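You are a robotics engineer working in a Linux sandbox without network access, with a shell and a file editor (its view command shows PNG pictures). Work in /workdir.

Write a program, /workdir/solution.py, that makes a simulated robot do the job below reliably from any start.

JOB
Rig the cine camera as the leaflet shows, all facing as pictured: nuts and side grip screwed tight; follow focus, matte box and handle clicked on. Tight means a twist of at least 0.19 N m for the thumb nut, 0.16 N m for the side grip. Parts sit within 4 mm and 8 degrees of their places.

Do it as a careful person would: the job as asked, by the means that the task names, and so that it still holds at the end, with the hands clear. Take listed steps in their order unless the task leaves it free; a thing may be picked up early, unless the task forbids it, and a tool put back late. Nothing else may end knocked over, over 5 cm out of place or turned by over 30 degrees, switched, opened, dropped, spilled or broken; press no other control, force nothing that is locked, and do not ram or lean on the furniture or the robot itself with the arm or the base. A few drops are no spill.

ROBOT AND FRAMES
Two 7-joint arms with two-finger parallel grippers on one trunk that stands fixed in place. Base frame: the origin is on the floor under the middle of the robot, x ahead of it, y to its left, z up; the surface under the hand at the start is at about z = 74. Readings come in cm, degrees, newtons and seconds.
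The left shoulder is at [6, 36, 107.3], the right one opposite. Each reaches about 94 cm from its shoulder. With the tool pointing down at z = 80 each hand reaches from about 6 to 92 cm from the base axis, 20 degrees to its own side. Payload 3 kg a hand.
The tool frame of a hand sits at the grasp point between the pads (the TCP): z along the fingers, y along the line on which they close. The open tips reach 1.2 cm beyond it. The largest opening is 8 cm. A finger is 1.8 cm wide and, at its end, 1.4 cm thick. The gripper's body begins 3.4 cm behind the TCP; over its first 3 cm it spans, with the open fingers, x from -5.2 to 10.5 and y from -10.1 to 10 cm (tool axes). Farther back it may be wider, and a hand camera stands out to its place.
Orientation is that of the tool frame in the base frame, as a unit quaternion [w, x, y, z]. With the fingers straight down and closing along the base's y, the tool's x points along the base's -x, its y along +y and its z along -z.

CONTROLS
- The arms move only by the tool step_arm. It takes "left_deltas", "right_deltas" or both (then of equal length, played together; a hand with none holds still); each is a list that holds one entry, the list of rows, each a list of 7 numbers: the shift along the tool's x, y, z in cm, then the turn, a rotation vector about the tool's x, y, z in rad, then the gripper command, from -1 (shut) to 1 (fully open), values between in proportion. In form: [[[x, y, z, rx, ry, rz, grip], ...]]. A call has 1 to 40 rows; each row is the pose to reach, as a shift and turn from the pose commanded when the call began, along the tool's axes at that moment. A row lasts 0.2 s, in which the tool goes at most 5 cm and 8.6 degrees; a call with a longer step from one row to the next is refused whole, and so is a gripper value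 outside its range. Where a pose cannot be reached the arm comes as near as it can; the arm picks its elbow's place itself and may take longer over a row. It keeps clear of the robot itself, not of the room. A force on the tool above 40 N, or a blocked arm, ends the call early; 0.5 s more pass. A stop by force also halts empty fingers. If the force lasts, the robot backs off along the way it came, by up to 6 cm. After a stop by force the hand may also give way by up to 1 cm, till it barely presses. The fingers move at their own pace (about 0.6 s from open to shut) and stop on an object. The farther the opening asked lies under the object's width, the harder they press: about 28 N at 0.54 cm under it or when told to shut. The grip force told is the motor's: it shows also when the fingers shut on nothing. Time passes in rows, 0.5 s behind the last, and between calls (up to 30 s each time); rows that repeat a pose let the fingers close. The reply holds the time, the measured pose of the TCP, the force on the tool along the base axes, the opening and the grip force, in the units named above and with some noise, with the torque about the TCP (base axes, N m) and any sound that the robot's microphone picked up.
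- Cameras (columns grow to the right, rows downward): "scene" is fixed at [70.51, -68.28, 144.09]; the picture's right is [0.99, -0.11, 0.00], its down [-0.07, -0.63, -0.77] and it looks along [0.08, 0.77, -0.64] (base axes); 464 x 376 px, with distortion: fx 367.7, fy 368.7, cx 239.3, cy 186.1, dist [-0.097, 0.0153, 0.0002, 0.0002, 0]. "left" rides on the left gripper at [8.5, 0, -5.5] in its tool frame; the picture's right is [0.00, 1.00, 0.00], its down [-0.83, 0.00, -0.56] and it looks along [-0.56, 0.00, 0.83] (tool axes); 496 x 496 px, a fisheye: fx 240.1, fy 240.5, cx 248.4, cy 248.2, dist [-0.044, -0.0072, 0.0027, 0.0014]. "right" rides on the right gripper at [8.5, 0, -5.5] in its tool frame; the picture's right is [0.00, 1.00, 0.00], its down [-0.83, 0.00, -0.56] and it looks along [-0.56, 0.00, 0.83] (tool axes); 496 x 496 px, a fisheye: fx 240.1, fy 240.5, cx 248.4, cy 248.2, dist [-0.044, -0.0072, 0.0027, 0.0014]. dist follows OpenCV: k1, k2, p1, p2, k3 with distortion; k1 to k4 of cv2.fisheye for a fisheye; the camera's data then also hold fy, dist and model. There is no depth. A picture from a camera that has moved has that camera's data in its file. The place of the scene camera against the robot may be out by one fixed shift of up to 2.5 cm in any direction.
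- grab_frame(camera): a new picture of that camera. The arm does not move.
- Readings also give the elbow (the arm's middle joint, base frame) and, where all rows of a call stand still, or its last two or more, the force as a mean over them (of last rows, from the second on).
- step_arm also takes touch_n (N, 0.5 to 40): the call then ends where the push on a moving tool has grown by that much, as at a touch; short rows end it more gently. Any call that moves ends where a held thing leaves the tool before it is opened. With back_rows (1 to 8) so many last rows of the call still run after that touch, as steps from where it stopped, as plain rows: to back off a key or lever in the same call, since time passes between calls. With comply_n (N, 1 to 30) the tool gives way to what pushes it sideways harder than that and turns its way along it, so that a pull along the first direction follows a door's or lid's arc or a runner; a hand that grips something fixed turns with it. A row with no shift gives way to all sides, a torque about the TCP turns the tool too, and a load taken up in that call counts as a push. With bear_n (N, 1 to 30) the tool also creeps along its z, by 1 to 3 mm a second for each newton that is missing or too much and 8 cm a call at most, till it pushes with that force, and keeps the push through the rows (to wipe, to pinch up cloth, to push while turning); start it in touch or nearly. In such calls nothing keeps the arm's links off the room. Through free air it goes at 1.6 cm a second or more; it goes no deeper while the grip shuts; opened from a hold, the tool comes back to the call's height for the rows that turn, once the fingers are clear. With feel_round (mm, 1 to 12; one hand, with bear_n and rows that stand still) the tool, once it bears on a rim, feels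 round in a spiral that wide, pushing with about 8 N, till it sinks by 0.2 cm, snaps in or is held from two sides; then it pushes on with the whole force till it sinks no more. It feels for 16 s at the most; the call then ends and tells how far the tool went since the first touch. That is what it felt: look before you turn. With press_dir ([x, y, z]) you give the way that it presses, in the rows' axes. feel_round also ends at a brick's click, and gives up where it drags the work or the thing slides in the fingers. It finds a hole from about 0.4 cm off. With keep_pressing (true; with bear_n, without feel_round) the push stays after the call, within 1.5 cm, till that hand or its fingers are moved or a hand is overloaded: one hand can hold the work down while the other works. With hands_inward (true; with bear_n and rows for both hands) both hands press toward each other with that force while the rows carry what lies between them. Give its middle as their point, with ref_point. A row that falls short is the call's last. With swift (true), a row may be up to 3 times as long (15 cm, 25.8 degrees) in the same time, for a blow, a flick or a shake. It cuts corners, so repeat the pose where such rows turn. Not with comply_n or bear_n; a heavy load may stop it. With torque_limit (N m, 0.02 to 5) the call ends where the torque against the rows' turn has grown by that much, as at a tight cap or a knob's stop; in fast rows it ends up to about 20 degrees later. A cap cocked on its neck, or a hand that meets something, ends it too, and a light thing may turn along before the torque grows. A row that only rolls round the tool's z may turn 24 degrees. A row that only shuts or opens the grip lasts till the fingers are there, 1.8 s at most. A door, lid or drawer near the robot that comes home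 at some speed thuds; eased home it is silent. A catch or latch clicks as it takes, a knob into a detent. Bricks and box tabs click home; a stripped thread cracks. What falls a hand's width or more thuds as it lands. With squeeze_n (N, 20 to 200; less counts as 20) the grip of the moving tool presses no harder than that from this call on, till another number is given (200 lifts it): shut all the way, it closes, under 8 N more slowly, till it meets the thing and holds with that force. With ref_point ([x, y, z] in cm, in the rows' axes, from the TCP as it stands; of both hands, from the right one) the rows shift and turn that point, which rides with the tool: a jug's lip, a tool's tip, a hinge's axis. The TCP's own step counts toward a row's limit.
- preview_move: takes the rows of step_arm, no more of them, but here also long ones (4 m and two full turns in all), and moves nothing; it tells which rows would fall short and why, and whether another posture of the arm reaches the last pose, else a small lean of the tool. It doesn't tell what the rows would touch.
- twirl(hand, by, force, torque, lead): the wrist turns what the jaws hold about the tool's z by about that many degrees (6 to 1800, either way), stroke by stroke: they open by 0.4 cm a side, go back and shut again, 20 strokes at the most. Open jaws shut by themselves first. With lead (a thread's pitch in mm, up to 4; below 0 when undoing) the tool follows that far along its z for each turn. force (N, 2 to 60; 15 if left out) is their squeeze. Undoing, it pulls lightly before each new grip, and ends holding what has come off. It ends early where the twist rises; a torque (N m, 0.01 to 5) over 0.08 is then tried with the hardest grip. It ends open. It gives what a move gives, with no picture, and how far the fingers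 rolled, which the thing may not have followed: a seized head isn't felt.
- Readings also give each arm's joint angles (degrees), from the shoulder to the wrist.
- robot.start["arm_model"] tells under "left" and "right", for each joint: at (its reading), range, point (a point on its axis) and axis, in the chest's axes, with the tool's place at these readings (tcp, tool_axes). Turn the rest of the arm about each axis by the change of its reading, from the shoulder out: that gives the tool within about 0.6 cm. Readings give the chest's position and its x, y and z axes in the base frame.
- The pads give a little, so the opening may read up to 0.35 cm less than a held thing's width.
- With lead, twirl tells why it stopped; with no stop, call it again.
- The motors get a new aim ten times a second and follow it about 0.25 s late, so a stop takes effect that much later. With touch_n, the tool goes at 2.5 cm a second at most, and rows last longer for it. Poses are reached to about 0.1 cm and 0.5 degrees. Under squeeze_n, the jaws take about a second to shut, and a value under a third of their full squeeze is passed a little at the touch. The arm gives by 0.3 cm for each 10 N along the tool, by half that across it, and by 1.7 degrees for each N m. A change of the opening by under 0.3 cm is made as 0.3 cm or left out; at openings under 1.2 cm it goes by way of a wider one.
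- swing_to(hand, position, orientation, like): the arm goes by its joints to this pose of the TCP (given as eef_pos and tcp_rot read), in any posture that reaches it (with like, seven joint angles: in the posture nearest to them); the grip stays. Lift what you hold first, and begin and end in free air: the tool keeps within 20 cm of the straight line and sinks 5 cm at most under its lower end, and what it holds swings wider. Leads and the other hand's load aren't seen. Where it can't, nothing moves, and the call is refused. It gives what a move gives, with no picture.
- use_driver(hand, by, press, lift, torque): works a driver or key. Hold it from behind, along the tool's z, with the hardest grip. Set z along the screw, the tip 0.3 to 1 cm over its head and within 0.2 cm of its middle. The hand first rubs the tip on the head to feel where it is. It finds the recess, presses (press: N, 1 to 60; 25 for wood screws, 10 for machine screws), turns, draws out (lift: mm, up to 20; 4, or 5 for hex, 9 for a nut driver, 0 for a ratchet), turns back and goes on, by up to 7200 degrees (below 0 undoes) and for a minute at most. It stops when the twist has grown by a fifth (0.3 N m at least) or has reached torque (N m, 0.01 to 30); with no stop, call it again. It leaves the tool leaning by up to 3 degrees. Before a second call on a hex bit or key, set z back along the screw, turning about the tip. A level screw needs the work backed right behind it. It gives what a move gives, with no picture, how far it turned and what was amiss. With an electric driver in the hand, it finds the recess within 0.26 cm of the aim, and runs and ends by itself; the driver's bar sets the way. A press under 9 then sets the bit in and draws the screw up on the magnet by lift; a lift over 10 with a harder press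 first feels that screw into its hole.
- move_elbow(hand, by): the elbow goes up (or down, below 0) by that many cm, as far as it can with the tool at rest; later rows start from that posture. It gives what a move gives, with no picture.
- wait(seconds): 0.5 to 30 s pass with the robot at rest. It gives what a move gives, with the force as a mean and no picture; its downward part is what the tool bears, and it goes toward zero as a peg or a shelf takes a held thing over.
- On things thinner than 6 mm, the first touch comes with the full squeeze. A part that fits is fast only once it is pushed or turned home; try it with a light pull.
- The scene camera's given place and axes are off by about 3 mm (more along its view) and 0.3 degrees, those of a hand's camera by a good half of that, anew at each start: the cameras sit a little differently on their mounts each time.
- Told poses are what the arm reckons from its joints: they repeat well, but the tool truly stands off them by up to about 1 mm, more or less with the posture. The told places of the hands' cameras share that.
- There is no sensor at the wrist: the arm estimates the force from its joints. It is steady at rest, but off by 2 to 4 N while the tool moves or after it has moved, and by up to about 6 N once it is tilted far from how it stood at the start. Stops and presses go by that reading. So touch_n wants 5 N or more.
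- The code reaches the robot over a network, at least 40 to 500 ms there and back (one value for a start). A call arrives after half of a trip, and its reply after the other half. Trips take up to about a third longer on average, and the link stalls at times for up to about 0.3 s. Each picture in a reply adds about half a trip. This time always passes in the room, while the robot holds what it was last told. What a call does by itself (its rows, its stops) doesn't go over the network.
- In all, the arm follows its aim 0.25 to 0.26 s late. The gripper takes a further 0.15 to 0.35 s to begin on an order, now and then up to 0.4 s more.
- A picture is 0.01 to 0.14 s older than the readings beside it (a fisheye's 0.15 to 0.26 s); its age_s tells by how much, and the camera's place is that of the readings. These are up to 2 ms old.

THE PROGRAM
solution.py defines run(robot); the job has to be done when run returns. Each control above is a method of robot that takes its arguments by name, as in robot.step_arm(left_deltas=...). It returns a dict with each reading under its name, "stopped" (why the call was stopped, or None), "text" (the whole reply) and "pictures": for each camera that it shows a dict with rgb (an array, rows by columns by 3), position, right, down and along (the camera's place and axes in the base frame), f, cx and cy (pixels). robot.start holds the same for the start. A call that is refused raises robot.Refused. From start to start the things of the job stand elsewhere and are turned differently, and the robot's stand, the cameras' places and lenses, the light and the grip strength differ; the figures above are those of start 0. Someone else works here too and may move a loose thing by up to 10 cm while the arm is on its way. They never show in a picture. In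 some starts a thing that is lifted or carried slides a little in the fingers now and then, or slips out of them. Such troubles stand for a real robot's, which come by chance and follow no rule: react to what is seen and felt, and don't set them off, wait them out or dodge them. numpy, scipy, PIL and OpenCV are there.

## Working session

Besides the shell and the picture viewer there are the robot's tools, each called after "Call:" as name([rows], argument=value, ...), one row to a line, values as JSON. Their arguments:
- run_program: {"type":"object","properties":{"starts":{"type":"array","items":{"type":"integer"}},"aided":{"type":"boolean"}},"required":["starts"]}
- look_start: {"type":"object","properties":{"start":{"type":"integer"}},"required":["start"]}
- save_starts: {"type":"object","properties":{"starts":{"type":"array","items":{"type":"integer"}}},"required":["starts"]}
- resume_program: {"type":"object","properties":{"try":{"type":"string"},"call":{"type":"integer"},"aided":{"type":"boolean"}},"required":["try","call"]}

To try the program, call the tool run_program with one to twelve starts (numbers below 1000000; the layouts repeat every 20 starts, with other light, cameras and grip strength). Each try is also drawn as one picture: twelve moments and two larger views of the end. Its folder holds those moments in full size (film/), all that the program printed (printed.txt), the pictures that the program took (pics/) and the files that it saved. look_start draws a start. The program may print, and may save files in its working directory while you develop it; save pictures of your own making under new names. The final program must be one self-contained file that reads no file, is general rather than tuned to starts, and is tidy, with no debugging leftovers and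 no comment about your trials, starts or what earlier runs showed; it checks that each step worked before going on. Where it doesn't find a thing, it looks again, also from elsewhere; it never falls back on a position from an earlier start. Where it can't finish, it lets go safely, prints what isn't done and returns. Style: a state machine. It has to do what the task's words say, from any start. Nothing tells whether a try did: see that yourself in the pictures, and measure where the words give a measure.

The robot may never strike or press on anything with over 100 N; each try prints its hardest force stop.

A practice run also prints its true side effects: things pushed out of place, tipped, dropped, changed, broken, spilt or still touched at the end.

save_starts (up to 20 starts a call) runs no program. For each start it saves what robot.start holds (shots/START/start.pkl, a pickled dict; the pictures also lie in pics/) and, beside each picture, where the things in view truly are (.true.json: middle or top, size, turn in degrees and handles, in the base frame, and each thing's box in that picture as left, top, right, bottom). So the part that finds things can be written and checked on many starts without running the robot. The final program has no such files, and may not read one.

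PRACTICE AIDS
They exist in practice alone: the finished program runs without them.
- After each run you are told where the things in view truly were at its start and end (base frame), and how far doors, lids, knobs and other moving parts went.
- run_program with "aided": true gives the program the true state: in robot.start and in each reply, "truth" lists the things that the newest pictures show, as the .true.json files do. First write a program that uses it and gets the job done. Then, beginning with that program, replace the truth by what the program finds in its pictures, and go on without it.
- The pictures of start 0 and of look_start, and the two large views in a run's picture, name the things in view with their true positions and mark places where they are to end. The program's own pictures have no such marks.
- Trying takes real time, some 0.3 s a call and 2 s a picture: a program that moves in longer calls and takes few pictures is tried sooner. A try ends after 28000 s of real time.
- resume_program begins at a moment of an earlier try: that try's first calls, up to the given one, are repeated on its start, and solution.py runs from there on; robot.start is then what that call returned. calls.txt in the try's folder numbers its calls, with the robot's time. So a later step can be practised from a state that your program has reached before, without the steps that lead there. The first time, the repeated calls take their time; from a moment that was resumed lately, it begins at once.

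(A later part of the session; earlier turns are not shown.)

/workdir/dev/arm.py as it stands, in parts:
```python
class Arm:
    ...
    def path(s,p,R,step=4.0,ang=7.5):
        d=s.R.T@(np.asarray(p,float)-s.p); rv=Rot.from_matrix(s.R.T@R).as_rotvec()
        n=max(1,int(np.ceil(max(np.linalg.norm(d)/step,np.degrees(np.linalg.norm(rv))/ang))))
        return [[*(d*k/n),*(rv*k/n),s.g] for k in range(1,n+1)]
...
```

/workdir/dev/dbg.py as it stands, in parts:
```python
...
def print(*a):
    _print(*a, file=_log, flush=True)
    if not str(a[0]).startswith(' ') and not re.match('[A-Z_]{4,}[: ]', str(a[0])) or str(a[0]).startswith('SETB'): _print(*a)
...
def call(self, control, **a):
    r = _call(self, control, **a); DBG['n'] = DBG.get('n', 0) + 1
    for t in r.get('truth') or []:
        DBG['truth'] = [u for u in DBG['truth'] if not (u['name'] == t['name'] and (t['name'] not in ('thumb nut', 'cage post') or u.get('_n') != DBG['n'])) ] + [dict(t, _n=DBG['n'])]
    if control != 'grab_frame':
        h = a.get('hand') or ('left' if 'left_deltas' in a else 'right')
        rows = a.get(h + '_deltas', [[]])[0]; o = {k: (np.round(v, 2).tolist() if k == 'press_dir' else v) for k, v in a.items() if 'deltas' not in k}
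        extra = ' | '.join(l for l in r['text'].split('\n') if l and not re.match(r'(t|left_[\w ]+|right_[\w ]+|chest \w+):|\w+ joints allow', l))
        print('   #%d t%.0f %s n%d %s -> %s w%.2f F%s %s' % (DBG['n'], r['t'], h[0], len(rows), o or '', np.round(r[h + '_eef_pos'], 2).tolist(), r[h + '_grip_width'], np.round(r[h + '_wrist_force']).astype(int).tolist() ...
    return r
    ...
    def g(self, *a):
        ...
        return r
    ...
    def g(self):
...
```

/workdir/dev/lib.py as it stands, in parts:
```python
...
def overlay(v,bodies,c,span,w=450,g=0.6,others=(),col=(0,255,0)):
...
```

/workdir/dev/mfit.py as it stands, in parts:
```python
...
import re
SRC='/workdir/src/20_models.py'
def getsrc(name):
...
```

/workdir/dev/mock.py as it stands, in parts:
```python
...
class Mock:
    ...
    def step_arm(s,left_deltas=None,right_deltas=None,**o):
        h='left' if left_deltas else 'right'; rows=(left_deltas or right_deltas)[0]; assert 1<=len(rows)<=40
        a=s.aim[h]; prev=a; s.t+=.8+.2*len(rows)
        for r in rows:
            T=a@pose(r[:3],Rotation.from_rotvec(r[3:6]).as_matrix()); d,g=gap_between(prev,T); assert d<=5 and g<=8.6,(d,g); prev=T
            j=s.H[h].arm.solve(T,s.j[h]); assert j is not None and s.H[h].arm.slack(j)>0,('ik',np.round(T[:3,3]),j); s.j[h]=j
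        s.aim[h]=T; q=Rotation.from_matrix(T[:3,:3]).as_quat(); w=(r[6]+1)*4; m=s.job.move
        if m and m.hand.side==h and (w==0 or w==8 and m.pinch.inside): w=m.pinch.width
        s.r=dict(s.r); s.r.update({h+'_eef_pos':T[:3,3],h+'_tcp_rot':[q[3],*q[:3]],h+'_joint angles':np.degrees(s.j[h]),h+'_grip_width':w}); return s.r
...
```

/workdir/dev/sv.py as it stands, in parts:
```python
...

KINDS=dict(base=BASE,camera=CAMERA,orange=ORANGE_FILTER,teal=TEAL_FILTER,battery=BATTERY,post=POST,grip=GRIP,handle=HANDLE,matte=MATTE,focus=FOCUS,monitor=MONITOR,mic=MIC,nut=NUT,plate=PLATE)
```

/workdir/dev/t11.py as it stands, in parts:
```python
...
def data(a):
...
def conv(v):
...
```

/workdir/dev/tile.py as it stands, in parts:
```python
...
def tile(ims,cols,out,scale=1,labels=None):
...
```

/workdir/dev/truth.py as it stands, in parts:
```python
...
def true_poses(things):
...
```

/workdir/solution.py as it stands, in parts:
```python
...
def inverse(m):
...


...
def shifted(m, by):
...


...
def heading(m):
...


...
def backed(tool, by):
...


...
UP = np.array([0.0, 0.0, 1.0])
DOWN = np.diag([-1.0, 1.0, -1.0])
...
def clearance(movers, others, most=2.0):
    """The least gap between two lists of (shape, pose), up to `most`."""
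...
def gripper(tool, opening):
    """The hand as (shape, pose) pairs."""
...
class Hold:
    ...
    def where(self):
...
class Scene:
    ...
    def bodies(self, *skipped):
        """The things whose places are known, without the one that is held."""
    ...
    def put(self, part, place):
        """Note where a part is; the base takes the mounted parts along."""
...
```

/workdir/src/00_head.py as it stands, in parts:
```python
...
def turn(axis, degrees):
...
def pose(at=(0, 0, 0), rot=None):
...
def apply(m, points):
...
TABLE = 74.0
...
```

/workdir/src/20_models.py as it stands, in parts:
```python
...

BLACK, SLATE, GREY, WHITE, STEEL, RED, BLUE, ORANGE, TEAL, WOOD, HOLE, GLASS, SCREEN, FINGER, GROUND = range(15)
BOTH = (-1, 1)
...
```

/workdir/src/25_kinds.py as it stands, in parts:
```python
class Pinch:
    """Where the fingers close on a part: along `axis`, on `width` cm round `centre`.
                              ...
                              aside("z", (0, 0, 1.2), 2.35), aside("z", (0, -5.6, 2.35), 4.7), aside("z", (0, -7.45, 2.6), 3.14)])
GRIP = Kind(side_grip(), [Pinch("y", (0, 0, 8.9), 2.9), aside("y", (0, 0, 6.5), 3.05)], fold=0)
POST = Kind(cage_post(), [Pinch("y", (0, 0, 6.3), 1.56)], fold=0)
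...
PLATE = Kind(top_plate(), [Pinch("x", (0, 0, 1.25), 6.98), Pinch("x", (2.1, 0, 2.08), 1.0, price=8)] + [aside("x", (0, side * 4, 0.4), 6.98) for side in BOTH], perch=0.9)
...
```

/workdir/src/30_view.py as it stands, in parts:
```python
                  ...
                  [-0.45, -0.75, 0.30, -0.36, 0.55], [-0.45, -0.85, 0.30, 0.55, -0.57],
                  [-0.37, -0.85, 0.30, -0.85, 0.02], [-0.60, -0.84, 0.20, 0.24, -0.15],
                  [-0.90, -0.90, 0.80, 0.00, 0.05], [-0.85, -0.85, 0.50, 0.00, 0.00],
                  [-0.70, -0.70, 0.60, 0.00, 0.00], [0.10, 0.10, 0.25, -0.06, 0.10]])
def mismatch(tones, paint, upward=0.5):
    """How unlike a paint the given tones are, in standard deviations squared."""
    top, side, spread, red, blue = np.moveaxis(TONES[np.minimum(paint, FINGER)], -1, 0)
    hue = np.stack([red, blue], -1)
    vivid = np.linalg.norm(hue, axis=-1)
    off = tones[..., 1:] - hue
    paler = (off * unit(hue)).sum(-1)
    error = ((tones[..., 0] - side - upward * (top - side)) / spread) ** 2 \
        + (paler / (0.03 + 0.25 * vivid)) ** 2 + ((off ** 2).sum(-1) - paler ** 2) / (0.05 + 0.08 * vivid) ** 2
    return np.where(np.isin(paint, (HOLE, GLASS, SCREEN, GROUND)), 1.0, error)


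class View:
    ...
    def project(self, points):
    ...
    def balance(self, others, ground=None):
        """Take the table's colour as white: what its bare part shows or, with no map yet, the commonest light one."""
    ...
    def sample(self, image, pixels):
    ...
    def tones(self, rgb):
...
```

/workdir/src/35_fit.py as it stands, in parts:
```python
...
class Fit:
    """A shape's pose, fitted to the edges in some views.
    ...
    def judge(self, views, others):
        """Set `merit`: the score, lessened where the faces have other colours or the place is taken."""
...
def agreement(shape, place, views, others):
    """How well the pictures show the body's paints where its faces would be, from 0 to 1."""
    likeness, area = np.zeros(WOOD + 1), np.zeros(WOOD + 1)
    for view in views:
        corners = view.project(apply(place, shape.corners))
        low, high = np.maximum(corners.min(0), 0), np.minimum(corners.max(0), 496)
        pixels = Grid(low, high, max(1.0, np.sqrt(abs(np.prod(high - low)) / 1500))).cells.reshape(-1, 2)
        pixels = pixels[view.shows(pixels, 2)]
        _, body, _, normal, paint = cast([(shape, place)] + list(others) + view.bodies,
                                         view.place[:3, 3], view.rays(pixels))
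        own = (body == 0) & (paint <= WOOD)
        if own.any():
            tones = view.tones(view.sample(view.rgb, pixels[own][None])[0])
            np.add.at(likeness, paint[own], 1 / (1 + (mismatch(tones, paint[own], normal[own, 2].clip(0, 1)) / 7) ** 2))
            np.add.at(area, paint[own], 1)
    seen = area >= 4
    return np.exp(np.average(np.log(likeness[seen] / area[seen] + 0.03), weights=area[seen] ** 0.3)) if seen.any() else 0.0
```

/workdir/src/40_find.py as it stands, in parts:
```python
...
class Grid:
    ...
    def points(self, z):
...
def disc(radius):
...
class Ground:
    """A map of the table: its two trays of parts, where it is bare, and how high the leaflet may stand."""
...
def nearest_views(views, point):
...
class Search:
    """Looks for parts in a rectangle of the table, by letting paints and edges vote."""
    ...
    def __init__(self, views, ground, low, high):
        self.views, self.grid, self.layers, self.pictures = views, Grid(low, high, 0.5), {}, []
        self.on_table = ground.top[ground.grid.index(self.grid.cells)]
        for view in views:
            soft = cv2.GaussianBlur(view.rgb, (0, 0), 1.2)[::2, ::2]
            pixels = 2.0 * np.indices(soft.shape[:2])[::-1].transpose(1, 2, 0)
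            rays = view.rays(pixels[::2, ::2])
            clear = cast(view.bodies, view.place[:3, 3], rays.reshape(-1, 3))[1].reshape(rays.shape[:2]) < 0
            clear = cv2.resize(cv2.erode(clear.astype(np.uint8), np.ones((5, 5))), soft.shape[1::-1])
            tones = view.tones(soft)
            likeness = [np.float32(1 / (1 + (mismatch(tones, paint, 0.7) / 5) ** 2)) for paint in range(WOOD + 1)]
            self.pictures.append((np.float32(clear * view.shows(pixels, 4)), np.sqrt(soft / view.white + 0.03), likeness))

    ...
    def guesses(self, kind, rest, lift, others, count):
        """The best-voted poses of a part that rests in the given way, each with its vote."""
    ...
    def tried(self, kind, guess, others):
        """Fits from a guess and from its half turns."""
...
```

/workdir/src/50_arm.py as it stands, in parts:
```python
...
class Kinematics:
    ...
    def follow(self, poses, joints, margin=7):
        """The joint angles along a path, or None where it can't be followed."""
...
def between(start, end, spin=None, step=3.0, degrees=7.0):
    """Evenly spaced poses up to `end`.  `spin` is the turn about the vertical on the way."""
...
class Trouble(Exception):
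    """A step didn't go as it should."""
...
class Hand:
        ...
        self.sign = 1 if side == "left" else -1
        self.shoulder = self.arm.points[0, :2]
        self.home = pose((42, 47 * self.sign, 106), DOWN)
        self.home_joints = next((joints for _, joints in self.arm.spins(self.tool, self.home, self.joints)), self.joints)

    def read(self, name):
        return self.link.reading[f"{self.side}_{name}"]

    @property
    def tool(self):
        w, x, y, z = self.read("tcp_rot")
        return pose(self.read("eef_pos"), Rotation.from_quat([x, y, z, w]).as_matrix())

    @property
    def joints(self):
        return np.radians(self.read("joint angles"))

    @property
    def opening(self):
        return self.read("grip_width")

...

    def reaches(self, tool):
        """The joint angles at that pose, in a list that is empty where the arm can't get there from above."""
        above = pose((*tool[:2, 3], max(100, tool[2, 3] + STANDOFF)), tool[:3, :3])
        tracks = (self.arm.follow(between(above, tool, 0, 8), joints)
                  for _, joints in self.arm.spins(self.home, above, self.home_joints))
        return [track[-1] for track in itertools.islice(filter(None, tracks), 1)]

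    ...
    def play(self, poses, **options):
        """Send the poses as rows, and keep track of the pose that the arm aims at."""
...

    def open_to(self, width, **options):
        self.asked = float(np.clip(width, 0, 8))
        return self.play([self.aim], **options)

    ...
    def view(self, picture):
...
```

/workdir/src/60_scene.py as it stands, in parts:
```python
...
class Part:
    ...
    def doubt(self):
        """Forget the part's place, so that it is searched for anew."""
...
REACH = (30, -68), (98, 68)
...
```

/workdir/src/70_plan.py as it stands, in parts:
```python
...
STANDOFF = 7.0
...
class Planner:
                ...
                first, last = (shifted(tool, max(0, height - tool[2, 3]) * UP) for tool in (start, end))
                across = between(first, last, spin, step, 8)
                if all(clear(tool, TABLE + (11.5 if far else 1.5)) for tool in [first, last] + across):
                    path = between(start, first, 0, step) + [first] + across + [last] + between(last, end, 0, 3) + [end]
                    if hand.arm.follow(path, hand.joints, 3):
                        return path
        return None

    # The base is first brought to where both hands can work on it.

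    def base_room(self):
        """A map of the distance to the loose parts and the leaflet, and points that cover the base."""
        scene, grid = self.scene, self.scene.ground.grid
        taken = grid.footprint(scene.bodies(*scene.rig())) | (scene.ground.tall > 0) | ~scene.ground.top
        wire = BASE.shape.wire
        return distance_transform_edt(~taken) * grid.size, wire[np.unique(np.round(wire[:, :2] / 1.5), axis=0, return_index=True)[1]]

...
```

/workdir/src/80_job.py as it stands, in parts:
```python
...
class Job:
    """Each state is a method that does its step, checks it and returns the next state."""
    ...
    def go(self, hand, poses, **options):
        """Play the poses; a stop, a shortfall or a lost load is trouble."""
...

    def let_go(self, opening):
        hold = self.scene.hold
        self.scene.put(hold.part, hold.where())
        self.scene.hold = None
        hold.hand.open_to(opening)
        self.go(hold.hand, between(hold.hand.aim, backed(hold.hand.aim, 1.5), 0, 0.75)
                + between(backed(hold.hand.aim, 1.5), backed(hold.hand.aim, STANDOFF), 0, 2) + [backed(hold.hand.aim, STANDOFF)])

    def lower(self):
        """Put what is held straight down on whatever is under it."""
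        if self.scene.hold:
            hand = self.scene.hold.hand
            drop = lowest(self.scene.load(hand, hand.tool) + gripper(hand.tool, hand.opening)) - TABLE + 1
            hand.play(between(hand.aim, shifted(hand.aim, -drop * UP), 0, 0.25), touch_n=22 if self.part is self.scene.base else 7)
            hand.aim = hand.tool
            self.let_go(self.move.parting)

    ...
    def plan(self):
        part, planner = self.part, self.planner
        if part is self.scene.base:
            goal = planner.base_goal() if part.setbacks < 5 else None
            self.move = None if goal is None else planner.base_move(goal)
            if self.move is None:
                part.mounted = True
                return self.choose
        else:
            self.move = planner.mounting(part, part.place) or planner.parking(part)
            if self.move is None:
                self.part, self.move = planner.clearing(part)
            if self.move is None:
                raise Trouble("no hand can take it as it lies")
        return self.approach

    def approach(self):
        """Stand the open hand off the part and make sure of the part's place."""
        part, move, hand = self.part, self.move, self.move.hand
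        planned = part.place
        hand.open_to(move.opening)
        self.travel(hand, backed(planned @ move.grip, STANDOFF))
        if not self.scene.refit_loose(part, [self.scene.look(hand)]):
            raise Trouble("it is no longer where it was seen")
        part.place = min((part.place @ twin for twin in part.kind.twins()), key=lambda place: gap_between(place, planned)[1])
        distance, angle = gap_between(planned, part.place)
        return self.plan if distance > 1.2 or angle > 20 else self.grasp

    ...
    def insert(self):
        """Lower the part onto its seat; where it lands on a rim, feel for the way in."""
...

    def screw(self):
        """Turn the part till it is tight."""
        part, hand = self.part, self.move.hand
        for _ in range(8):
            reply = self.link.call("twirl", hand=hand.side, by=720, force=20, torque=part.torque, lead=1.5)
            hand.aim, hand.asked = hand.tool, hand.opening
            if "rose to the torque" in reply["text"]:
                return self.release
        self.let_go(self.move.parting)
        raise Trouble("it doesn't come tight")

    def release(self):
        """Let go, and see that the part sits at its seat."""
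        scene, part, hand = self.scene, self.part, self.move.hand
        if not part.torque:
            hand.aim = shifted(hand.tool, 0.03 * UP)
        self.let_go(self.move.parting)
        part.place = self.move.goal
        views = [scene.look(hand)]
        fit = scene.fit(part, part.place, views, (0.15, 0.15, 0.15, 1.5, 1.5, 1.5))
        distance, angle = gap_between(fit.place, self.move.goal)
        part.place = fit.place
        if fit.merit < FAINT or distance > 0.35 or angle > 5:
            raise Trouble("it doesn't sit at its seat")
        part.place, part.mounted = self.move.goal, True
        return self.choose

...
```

View /workdir/v/a.png

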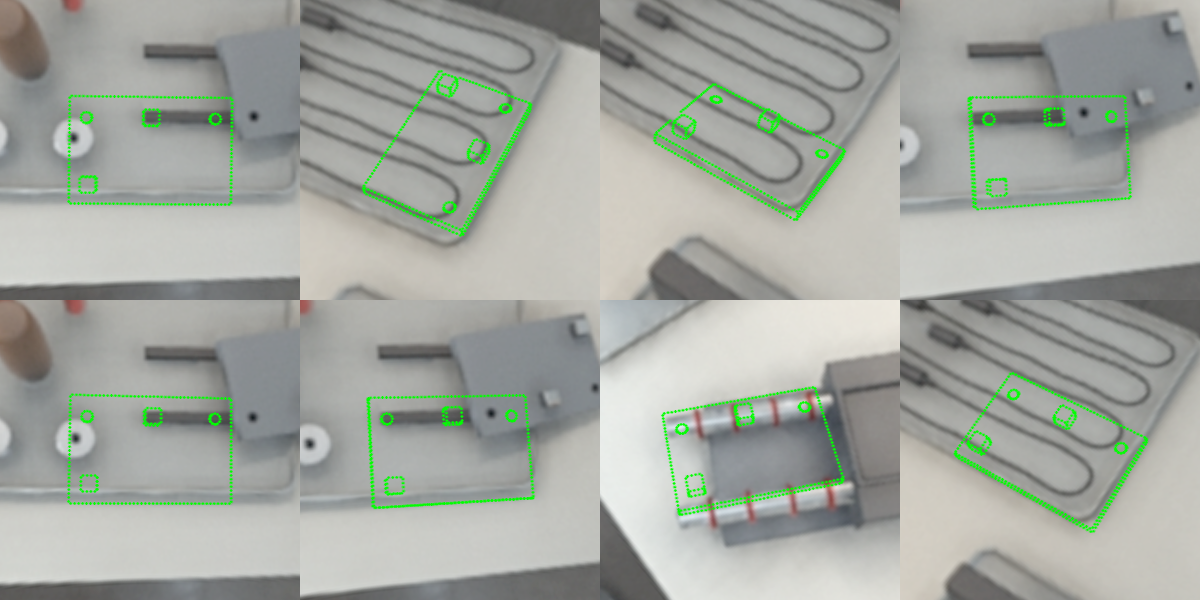

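```bash
cd /workdir && export OMP_NUM_THREADS=1 OPENBLAS_NUM_THREADS=1 && cat > dev/w4.py <<'E'
from t11 import *
for a in '22 23 24 28 29 30 020_start21 32 33 35 38 39 20'.split():
    vs,th=data(a); vs=[conv(v) for v in vs]; g=Ground(vs,[])
    for v in vs: v.balance([],g)
    T=[T for n,T,t in true_poses(th) if n=='plate'][0]; out=[]
    for v in nearest_views(vs,T[:3,3]):
        pts=apply(T,[(x,y,.77) for x in(-2,-1,0) for y in(-3,-2,-1,0,1)]); t=np.median(v.tones(v.sample(v.rgb,v.project(pts)[None])[0]),0)
        c=g.grid.points(TABLE+.4)[g.in_tray]; c=c[np.linalg.norm(c-T[:3,3],axis=1)<12]; u=np.median(v.tones(v.sample(v.rgb,v.project(c)[None])[0]),0)
        out.append('%.2f/%+.0f/%+.0f [%.2f/%+.0f/%+.0f]'%(*(t*[1,100,100]),*(u*[1,100,100])))
    print(a,'  '.join(out))
E
python3 dev/w4.py
```

```text
22 -0.39/-5/+8 [-0.38/-2/+2]  -0.37/-2/+5 [-0.36/-0/+1]  -0.57/-6/+8 [-0.56/-4/+3]  -0.52/-4/+7 [-0.51/-1/+2]
23 -0.46/-6/+13 [-0.40/+1/+3]  -0.39/-7/+11 [-0.33/-0/+0]  -0.37/-6/+9 [-0.41/-1/+0]
24 -0.40/-5/+8 [-0.38/-1/+1]  -0.38/-3/+6 [-0.37/+0/+0]  -0.53/-8/+10 [-0.51/-4/+3]  -0.48/-6/+9 [-0.46/-2/+2]Traceback (most recent call last):
  File "/workdir/dev/w4.py", line 8, in <module>
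    c=g.grid.points(TABLE+.4)[g.in_tray]; c=c[np.linalg.norm(c-T[:3,3],axis=1)<12]; u=np.median(v.tones(v.sample(v.rgb,v.project(c)[None])[0]),0)
                                                                                                        ~~~~~~~~^^^^^^^^^^^^^^^^^^^^^^^^^^
  File "/workdir/src/30_view.py", line 90, in sample
    grid = pixels.reshape(-1, pixels.shape[-2], 2).astype(np.float32)
           ~~~~~~~~~~~~~~^^^^^^^^^^^^^^^^^^^^^^^^^
ValueError: cannot reshape array of size 0 into shape (0,2)
```

```bash
cd /workdir && export OMP_NUM_THREADS=1 OPENBLAS_NUM_THREADS=1 && sed -i 's/c=c\[np.linalg.norm(c-T\[:3,3\],axis=1)<12\]/c=c[np.argsort(np.linalg.norm(c-T[:3,3],axis=1))[:600]]/; s/print(a,/print(a,np.round(T[:2,3]),[np.round(r[:2,3]) for _,r in g.rims],/' dev/w4.py && python3 dev/w4.py
```

```text
22 [ 52. -36.] [array([ 59., -30.]), array([79., 60.])] -0.39/-5/+8 [-0.38/-2/+2]  -0.37/-2/+5 [-0.36/-0/+1]  -0.57/-6/+8 [-0.56/-4/+3]  -0.52/-4/+7 [-0.51/-1/+2]
23 [ 58. -52.] [array([ 64., -40.]), array([84., 46.])] -0.46/-6/+13 [-0.33/+1/+2]  -0.39/-7/+11 [-0.26/+0/-0]  -0.37/-6/+9 [-0.41/-1/-0]
24 [ 52. -36.] [array([85., 54.]), array([ 63., -27.])] -0.40/-5/+8 [-0.35/-1/+1]  -0.38/-3/+6 [-0.33/+0/-0]  -0.53/-8/+10 [-0.46/-4/+3]  -0.48/-6/+9 [-0.41/-1/+2]
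28 [ 51. -33.] [array([ 80., -41.]), array([80., 66.])] -0.42/-3/+5 [-0.20/+3/-3]  -0.42/-3/+5 [-0.23/+1/-1]  -0.53/-9/+10 [-0.33/-4/+2]  -0.51/-6/+9 [-0.33/-2/+2]
29 [ 50. -47.] [array([ 53., -39.]), array([75., 46.])] -0.48/-6/+8 [-0.44/-4/+4]  -0.51/-10/+12 [-0.49/-7/+7]  -0.55/-6/+9 [-0.56/-3/+4]
30 [ 67. -28.] [array([ 72., -20.]), array([95., 67.])] -0.35/-2/+6 [-0.30/-1/+1]  -0.43/-5/+7 [-0.35/-1/+2]  -0.20/+0/+4 [-0.21/-1/+2]  -0.35/-3/+7 [-0.32/-2/+3]
020_start21 [ 51. -50.] [array([ 58., -38.]), array([79., 46.])] -0.55/-10/+12 [-0.38/-6/+5]  -0.51/-6/+10 [-0.30/-3/+4]  -0.54/-7/+8 [-0.41/-3/+2]
32 [ 60. -49.] [array([ 67., -35.]), array([89., 50.])] -0.56/-6/+10 [-0.44/-2/+2]  -0.56/-6/+9 [-0.43/-1/+1]  -0.58/-7/+10 [-0.50/-3/+3]  -0.54/-7/+10 [-0.49/-2/+1]
33 [ 55. -48.] [array([85., 52.]), array([ 60., -37.])] -0.56/-8/+11 [-0.42/-3/+3]  -0.52/-7/+10 [-0.41/-2/+3]  -0.59/-9/+12 [-0.49/-4/+3]
35 [ 61. -35.] [array([ 67., -27.]), array([92., 62.])] -0.38/-4/+8 [-0.36/-2/+2]  -0.31/-1/+5 [-0.31/-1/+1]  -0.49/-6/+9 [-0.48/-3/+3]  -0.47/-5/+8 [-0.46/-3/+2]
38 [ 62. -27.] [array([ 67., -20.]), array([90., 67.])] -0.38/-3/+6 [-0.36/-1/+1]  -0.52/-5/+8 [-0.48/-3/+3]  -0.27/+2/+3 [-0.28/+0/+1]  -0.49/-3/+7 [-0.46/-2/+3]
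39 [ 51. -40.] [array([ 56., -29.]), array([80., 56.])] -0.44/-9/+12 [-0.39/-5/+5]  -0.43/-6/+10 [-0.37/-3/+3]  -0.49/-7/+10 [-0.41/-2/+2]
20 [ 65. -27.] [array([95., 60.]), array([ 72., -22.])] -0.40/-2/+6 [-0.39/-0/+1]  -0.47/-5/+8 [-0.45/-2/+2]  -0.33/+2/+2 [-0.35/+1/+1]  -0.46/-3/+5 [-0.45/-1/+2]
```

```bash
cd /workdir && export OMP_NUM_THREADS=1 OPENBLAS_NUM_THREADS=1 && cat > dev/w5.py <<'E'
from t11 import *
ims=[]; D={}
for a in '22 23 24 28 29 30 020_start21 32 33 35 38 39 20'.split():
    vs,th=data(a); vs=[conv(v) for v in vs]; g=Ground(vs,[])
    for v in vs: v.balance([],g)
    T,t=[(T,t) for n,T,t in true_poses(th) if n=='plate'][0]; nv=nearest_views(vs,T[:3,3])
    f=max((Fit(PLATE.shape,T@pose(rot=turn(ax,s*t)),nv,np.array([.3,.3,.3,6,6,3])) for ax in 'xy' for s in BOTH),key=lambda f:f.score).judge(nv,[]); P=f.place
    tn=lambda p:[np.round(v.tones(v.sample(v.rgb,v.project(apply(P,p))[None])[0])[:,0],1).tolist() for v in nv[:2]]
    print(a,'%.2f*%.2f'%(f.score,f.agreement),'z %.1f'%P[2,3],'up',np.round(P[2,:2],2),'holes',tn([(2.1,4.2,.77),(2.1,-4.2,.77)]),'pegs',tn([(2.1,0,1.7),(-2.2,4,1.7)]))
    ims.append(overlay(nv[0],[],P[:3,3],20,240,g=1))
tile(ims,5,'v/a.png')
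E
python3 dev/w5.py
```

```text
22 0.66*0.97 z 75.1 up [0.01 0.01] holes [[-2.5, -1.899999976158142], [-1.2000000476837158, -2.200000047683716]] pegs [[0.20000000298023224, -0.10000000149011612], [0.20000000298023224, 0.5]]
23 0.71*0.95 z 75.0 up [0.29 0.01] holes [[-1.399999976158142, -1.399999976158142], [-1.399999976158142, -1.100000023841858]] pegs [[-0.30000001192092896, -0.30000001192092896], [0.0, -0.0]]
24 0.75*0.98 z 75.0 up [-0.   -0.02] holes [[-1.5, -1.600000023841858], [-1.399999976158142, -2.200000047683716]] pegs [[0.10000000149011612, 0.30000001192092896], [-0.10000000149011612, -0.20000000298023224]]
28 0.71*0.97 z 74.9 up [0.   0.18] holes [[-1.2000000476837158, -1.7999999523162842], [-0.6000000238418579, -1.399999976158142]] pegs [[-0.0, 0.10000000149011612], [0.0, 0.10000000149011612]]
29 0.70*0.95 z 75.1 up [0.01 0.01] holes [[-1.7999999523162842, -2.200000047683716], [-2.299999952316284, -1.7000000476837158]] pegs [[-0.0, 0.10000000149011612], [0.0, 0.20000000298023224]]
30 0.72*0.94 z 75.2 up [0.01 0.01] holes [[-2.299999952316284, -2.4000000953674316], [-1.7999999523162842, -1.7999999523162842]] pegs [[0.0, 0.4000000059604645], [-0.30000001192092896, -0.10000000149011612]]
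020_start21 0.69*0.94 z 75.0 up [-0.03 -0.17] holes [[-1.5, -1.7000000476837158], [-1.600000023841858, -1.7999999523162842]] pegs [[-0.30000001192092896, -0.4000000059604645], [-0.30000001192092896, -0.20000000298023224]]
32 0.74*0.97 z 74.9 up [-0.16  0.04] holes [[-1.7000000476837158, -1.5], [-1.5, -2.0999999046325684]] pegs [[-0.4000000059604645, -0.4000000059604645], [0.10000000149011612, -0.10000000149011612]]
33 0.66*0.89 z 74.8 up [-0.12 -0.09] holes [[-1.5, -1.600000023841858], [-1.0, -1.399999976158142]] pegs [[-0.30000001192092896, -0.4000000059604645], [-0.30000001192092896, -0.10000000149011612]]
35 0.74*0.99 z 75.1 up [ 0. -0.] holes [[-1.2999999523162842, -2.0999999046325684], [-1.2000000476837158, -1.600000023841858]] pegs [[-0.10000000149011612, -0.10000000149011612], [0.4000000059604645, 0.20000000298023224]]
38 0.67*0.97 z 75.2 up [-0.   -0.01] holes [[-2.0, -1.899999976158142], [-1.899999976158142, -2.0]] pegs [[-0.0, -0.10000000149011612], [-0.30000001192092896, -0.20000000298023224]]
39 0.70*0.96 z 75.1 up [-0.01  0.04] holes [[-2.200000047683716, -1.600000023841858], [-0.8999999761581421, -1.0]] pegs [[0.30000001192092896, 0.10000000149011612], [-0.0, -0.0]]
20 0.69*0.96 z 75.2 up [-0.  0.] holes [[-1.899999976158142, -1.899999976158142], [-1.2000000476837158, -1.899999976158142]] pegs [[-0.10000000149011612, 0.30000001192092896], [-0.30000001192092896, -0.10000000149011612]]
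```

View /workdir/v/a.png

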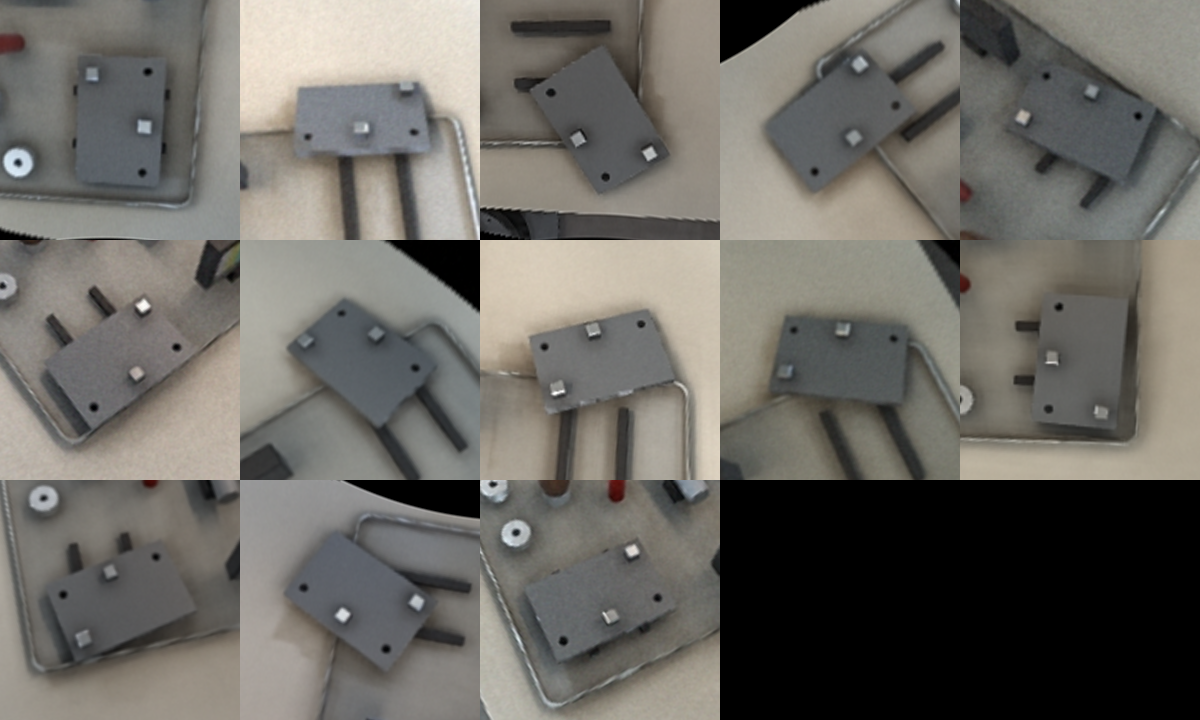

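```bash
cd /workdir && export OMP_NUM_THREADS=1 OPENBLAS_NUM_THREADS=1 && python3 - <<'E'
import sys; sys.path.insert(0,'dev'); from sub import *
sub('20_models.py','ORANGE, TEAL, WOOD, HOLE, GLASS','ORANGE, TEAL, HOLE, WOOD, GLASS')
sub('30_view.py','''[-0.37, -0.85, 0.30, -0.85, 0.02], [-0.60, -0.84, 0.20, 0.24, -0.15],
                  [-0.90, -0.90, 0.80, 0.00, 0.05], [-0.85''','''[-0.37, -0.85, 0.30, -0.85, 0.02], [-1.55, -1.55, 0.33, -0.02, 0.04],
                  [-0.60, -0.84, 0.20, 0.24, -0.15], [-0.85''','(HOLE, GLASS, SCREEN, GROUND)','(GLASS, SCREEN, GROUND)')
sub('40_find.py','''            self.pictures.append(''','''            specks = cv2.morphologyEx(view.tones(cv2.blur(view.rgb, (2, 2)))[..., 0], cv2.MORPH_BLACKHAT, disc(5))
            likeness[HOLE] = np.float32(np.clip(cv2.dilate(specks, disc(3))[::2, ::2] / 0.8, 0, 1))
            self.pictures.append(''')
E
cat > dev/w6.py <<'E'
from t11 import *
for a in sys.argv[2:]:
    vs,th=data(a); vs=[conv(v) for v in vs]; g=Ground(vs,[]); line=[]
    for v in vs: v.balance([],g)
    S=Search(vs,Ground(vs,[]),*REACH)
    for k in sys.argv[1].split(','):
        K=KINDS[k]; Ts=[T for n,T,t in true_poses(th) if n==k]
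        gs=sorted((g for lift in {0,K.perch} for g in S.guesses(K,0,lift,[],6)),key=lambda g:-g[0])[:10]
        line.append(k+' '+' '.join(('*' if min(np.linalg.norm((g-T)[:2,3]) for T in Ts)<1.5 else '')+'%.0f(%.0f)'%(100*v,100*max([f.merit for f in S.tried(K,g,[])],default=0)) for v,g in gs[:7]))
    print(a,' | '.join(line),flush=True)
E
(python3 dev/w6.py plate,nut 22 23 24 28 29 30 020_start21 > /tmp/a.txt 2>&1 & python3 dev/w6.py plate,nut 32 33 35 38 39 20 > /tmp/b.txt 2>&1; wait); cat /tmp/a.txt /tmp/b.txt
```

```text
22 plate *44(59) 37(35) 37(32) *37(59) 37(32) 36(27) 36(30) | nut *76(50) *73(42) 57(17) 39(11) 38(19) 35(17)
23 plate 33(23) 32(33) 31(31) 30(20) *30(57) *30(57) 30(39) | nut *73(48) *62(51) 49(15) 37(20) 37(20) 34(13)
24 plate *47(67) *38(69) 38(32) 37(34) 36(20) 36(34) 35(30) | nut *73(52) *73(54) 52(17) 45(19) 43(18) 38(16)
28 plate *39(62) *37(62) 34(17) 32(23) 31(22) 31(26) 31(18) | nut *67(47) *65(50) 45(15) 39(17) 36(14) 36(18)
29 plate *45(61) *42(60) 32(17) 31(26) 30(14) 30(11) 30(26) | nut *77(48) *62(61) 51(23) 43(19) 41(12) 39(12)
30 plate *46(62) *40(63) 31(19) 31(18) 30(23) 29(20) 29(21) | nut *53(48) *48(56) 42(15) 40(14) 34(22) 30(12)
020_start21 plate 37(42) 35(42) 35(23) 33(21) 32(37) 32(21) 32(20) | nut *74(47) *61(47) 48(22) 39(20) 33(14) 32(17)
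32 plate *43(67) *37(67) 36(16) 33(39) 33(20) 32(39) 32(22) | nut *76(57) *68(55) 53(16) 43(24) 39(12) 39(0)
33 plate *42(51) *38(51) 32(15) 31(20) 30(28) 30(16) 30(27) | nut *72(38) *58(33) 34(17) 33(16) 31(14) 30(0)
35 plate *44(70) *39(70) 36(21) 34(38) 34(37) 34(20) 34(34) | nut *60(47) *58(53) 42(12) 36(19) 32(8) 30(11)
38 plate *46(62) *35(62) 33(27) 32(34) 31(17) 30(32) 30(24) | nut *62(43) *60(45) 40(21) 37(18) 33(5) 32(19)
39 plate *44(57) *34(57) 31(36) 29(11) 28(14) 28(19) 28(29) | nut *67(37) *63(42) 53(17) 36(13) 36(11) 34(14)
20 plate *34(63) 33(36) 33(16) 31(42) *31(63) 30(19) 30(36) | nut *71(41) *61(53) 46(9) 40(6) 34(13) 34(8)
```

```bash
cd /workdir && export OMP_NUM_THREADS=1 OPENBLAS_NUM_THREADS=1 && python3 - <<'E'
import sys; sys.path.insert(0,'dev'); from sub import *
sub('30_view.py','[-1.55, -1.55, 0.33, -0.02, 0.04]','[-0.90, -0.90, 0.80, 0.00, 0.05]','(GLASS, SCREEN, GROUND)','(HOLE, GLASS, SCREEN, GROUND)')
cut('40_find.py','            specks = ','            self.pictures.append(','''            light = view.tones(cv2.blur(view.rgb, (3, 3)))[..., 0]
            specks = cv2.erode(light, disc(5) - np.pad(disc(4), 1)) - light
            likeness[HOLE] = np.float32(np.clip(cv2.dilate(specks, disc(4))[::2, ::2] / 0.5, 0, 1))
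''')
sub('35_fit.py','own = (body == 0) & (paint <= WOOD)','own = (body == 0) & (paint <= WOOD) & (paint != HOLE)')
E
(python3 dev/w6.py plate,nut 22 23 24 28 29 30 020_start21 > /tmp/a.txt 2>&1 & python3 dev/w6.py plate,nut 32 33 35 38 39 20 > /tmp/b.txt 2>&1; wait); cat /tmp/a.txt /tmp/b.txt
```

```text
22 plate *44(64) *38(64) 29(35) 27(32) 25(36) 25(17) 24(38) | nut *73(77) *71(75) 22(22) 21(29) 20(29) *20(72)
23 plate *30(67) *30(67) 27(26) 25(22) 21(36) 20(21) 19(38) | nut *72(79) *59(76) *22(79) 21(17) *17(76) 16(10)
24 plate *48(72) *39(73) 28(24) 27(34) 26(27) 25(35) 25(34) | nut *71(71) *71(72) 25(28) 23(22) *21(71) 18(36)
28 plate *42(68) *38(68) 23(22) 22(29) 21(24) 21(26) 21(26) | nut *65(75) *63(75) 17(13) 16(22) 16(27) 15(18)
29 plate *46(67) *43(67) 29(17) 28(17) 27(30) 26(29) 25(33) | nut *77(78) *60(83) 19(6) 18(9) 16(29) *15(83)
30 plate *46(67) *38(67) 27(28) 25(31) 23(27) 22(19) 20(27) | nut *50(68) *44(75) 25(29) 20(33) *19(75) 18(24)
020_start21 plate *32(64) *30(64) 28(17) 27(18) 26(28) 26(15) 26(24) | nut *72(72) *59(67) 20(29) 20(8) 17(14) 17(28)
32 plate *43(72) *39(72) 23(32) 22(28) 22(21) 22(20) 21(14) | nut *75(68) *66(70) 25(29) 18(18) 16(37) 16(25)
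33 plate *43(59) *39(59) 21(32) 21(34) 21(17) 21(27) 21(18) | nut *70(66) *56(63) 16(38) 15(9) 13(13) 13(15)
35 plate *44(73) *40(73) 22(20) 22(19) 22(18) 22(18) 21(42) | nut *56(63) *56(66) 19(7) 18(19) 18(27) 18(24)
38 plate *45(65) *37(65) 25(20) 25(18) 22(39) 21(37) 21(40) | nut *57(69) *55(70) *22(69) *21(70) 18(24) 17(20)
39 plate *46(67) *36(67) 23(18) 22(16) 22(21) 21(28) 21(16) | nut *64(68) *62(71) 18(15) 18(28) 17(20) 16(26)
20 plate *35(66) *31(66) 23(36) 21(23) 21(27) 20(43) 20(20) | nut *67(66) *55(77) 24(8) *22(77) 20(12) 18(23)
```

```bash
cd /workdir && export OMP_NUM_THREADS=1 OPENBLAS_NUM_THREADS=1 && python3 - <<'E'
import sys; sys.path.insert(0,'dev'); from sub import *
sub('25_kinds.py','Pinch("y", (0, 0, 8.9), 2.9)','Pinch("y", (0, 0, 7.3), 3.0)')
sub('50_arm.py','''    def open_to(self''','''    def roll(self, axis, angle, step, **options):
        """Roll about the z of the pose `axis`, to that many degrees from it."""
        now = heading(inverse(axis) @ self.aim)
        return self.play([axis @ pose(rot=turn("z", a)) for a in np.linspace(now, angle, int(abs(angle - now) / step) + 2)],
                         **options)

    def open_to(self''','''    def reaches(self''','''    @property
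    def twist(self):
        return self.read("ft_torque")[2]

    def reaches(self''')
sub('70_plan.py','''    # The base is first''','''    def stroke(self, hand, part, tool, opening):
        """The widest free roll round a screw: the hand's pose in the middle of it, and half its angle."""
        others, room = self.scene.bodies(part), []
        for way in BOTH:
            angle, joints = 0, hand.joints
            while angle < 200:
                rolled = tool @ pose(rot=turn("z", way * (angle + 5)))
                track = hand.arm.follow([rolled], joints, 15)
                if not track or clearance(gripper(rolled, opening), others, 0.5) < 0.5:
                    break
                angle, joints = angle + 5, track[0]
            room.append(angle)
        half = min(100, sum(room) / 2)
        return tool @ pose(rot=turn("z", np.clip(0, half - room[0], room[1] - half))), half

    # The base is first''')
cut('80_job.py','    def screw(self):','    def release(self):','''    def screw(self):
        """Turn the part stroke by stroke, till two strokes running end at the twist that makes it tight."""
        part, move, hand = self.part, self.move, self.move.hand
        wide = move.pinch.width + 0.9
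        hand.aim = hand.tool
        self.open_hand(wide)
        tool = pose(apply(move.goal, move.pinch.centre) - 0.15 * UP, turn("z", heading(hand.tool) + 180) @ DOWN)
        axis, half = self.planner.stroke(hand, part, tool, wide)
        stops = 0
        for _ in range(int(2400 / (2 * half + 10))):
            hand.roll(axis, -half, 22)
            hand.open_to(0)
            if abs(hand.opening - move.pinch.width) > 0.5:
                hand.open_to(wide)
                raise Trouble("the fingers don't close on it")
            reply = hand.roll(backed(axis, -0.06), half, 5 if stops else 14, torque_limit=part.torque)
            stops = stops + 1 if reply["stopped"] else 0
            hand.open_to(wide)
            if stops == 2:
                return self.release
        raise Trouble("it doesn't come tight")

''')
cut('80_job.py','    def let_go(self, opening):','    def lower(self):','''    def open_hand(self, opening):
        hold = self.scene.hold
        self.scene.put(hold.part, hold.where())
        self.scene.hold = None
        hold.hand.open_to(opening)

    def draw_back(self, hand):
        near, far = backed(hand.aim, 1.5), backed(hand.aim, STANDOFF)
        self.go(hand, between(hand.aim, near, 0, 0.75) + between(near, far, 0, 2) + [far])

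    def let_go(self, opening):
        self.open_hand(opening)
        self.draw_back(self.move.hand)

''')
sub('80_job.py','''        if not part.torque:
            hand.aim = shifted(hand.tool, 0.03 * UP)
        self.let_go(self.move.parting)
''','''        if scene.hold:
            hand.aim = shifted(hand.tool, 0.03 * UP)
            self.open_hand(self.move.parting)
        self.draw_back(hand)
''','''            raise Trouble("it is no longer where it was seen")''','''            if part is not self.scene.base:
                part.doubt()
            raise Trouble("it is no longer where it was seen")''',
'''                raise Trouble("no hand can take''','''                part.doubt()
                raise Trouble("no hand can take''')
sub('/workdir/dev/dbg.py',"np.round(r[h + '_wrist_force']).astype(int).tolist(), extra[:400]))","np.round(r[h + '_wrist_force']).astype(int).tolist(), 'Tz%.2f yaw%.0f ' % (r[h + '_ft_torque'][2], heading(pose(rot=Rotation.from_quat(np.roll(r[h + '_tcp_rot'], -1)).as_matrix()))) + extra[:400]))")
E
cat > dev/tolerant.py <<'E'
# data-gathering: never doubt a release; go on after a screw that doesn't end
_release = Job.release
def release(self):
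    try: return _release(self)
    except Trouble as t:
        if self.scene.hold: raise
        print('(ignored) %s: %s' % (self.part.name, t)); self.part.place, self.part.mounted = self.move.goal, True; return self.choose
Job.release = release
_screw = Job.screw
def screw(self):
    try: return _screw(self)
    except Trouble as t:
        if 'tight' not in str(t): raise
        print('(ignored) %s: %s' % (self.part.name, t)); return self.release
Job.screw = screw
E
cat > dev/mkdev.sh <<'E'
cd /workdir; ./mk.sh src/*.py dev/truth.py dev/dbg.py "$@"; sed -i "s/self.part.setbacks <= 8/self.part.setbacks <= ${LIMIT:-3}/" solution.py
E
sed -i "s/assert d<=5 and g<=8.6/assert d<=5 and g<=8.6 or d<1e-6 and g<24/; s/s.aim\[h\]=T; q=/s.r['stopped']='torque' if 'torque_limit' in o else None; s.aim[h]=T; q=/" dev/mock.py
python3 dev/mock.py 22 39 24
```

```text
start 22
   rod base r p0 MOVE lean 0/0 op 4.3/4.3 goal [54. -1. 74.] -90 cam -159 (1.0s) from [66. -5.] 159 n21 inside True
   follow focus l p1 MOVE lean 15/15 op 7.2/7.2 goal [53. 53. 74.] -90 cam 180 (0.3s)
   battery l p0 mount lean 0/0 op 7.4/7.4 goal [ 54. -12.  78.] 90 cam 180 (0.4s)
The camera is rigged.
   sim 575 cpu 5
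start 39
   rod base l p0 MOVE lean 0/0 op 4.3/4.3 goal [54.  1. 74.] -90 cam 82 (0.9s) from [66.  0.] 98 n32 inside True
   follow focus l p1 MOVE lean 15/15 op 7.2/7.2 goal [53. 53. 74.] -90 cam -180 (0.3s)
   top plate r p1 mount lean 2/0 op 3.0/3.0 goal [54. -2. 85.] -90 cam -90 (0.1s)
   battery l p0 mount lean 0/0 op 7.4/7.4 goal [ 54. -10.  78.] 90 cam 180 (0.5s)
The camera is rigged.
   sim 575 cpu 5
start 24
   rod base r p0 MOVE lean 0/0 op 4.3/4.3 goal [58.  2. 74.] -90 cam 170 (0.8s) from [57. -2.] 10 n21 inside True
   follow focus l p1 MOVE lean 15/15 op 7.2/7.2 goal [53. 50. 74.] -90 cam 180 (0.3s)
   top plate r p1 mount lean 1/0 op 3.0/3.0 goal [58. -1. 85.] -90 cam 90 (0.1s)
   battery l p0 mount lean 0/0 op 7.4/7.4 goal [58. -9. 78.] 90 cam 180 (0.7s)
The camera is rigged.
   sim 577 cpu 6
```

```bash
cd /workdir && bash dev/mkdev.sh dev/tolerant.py
```

```text
(no output)
```

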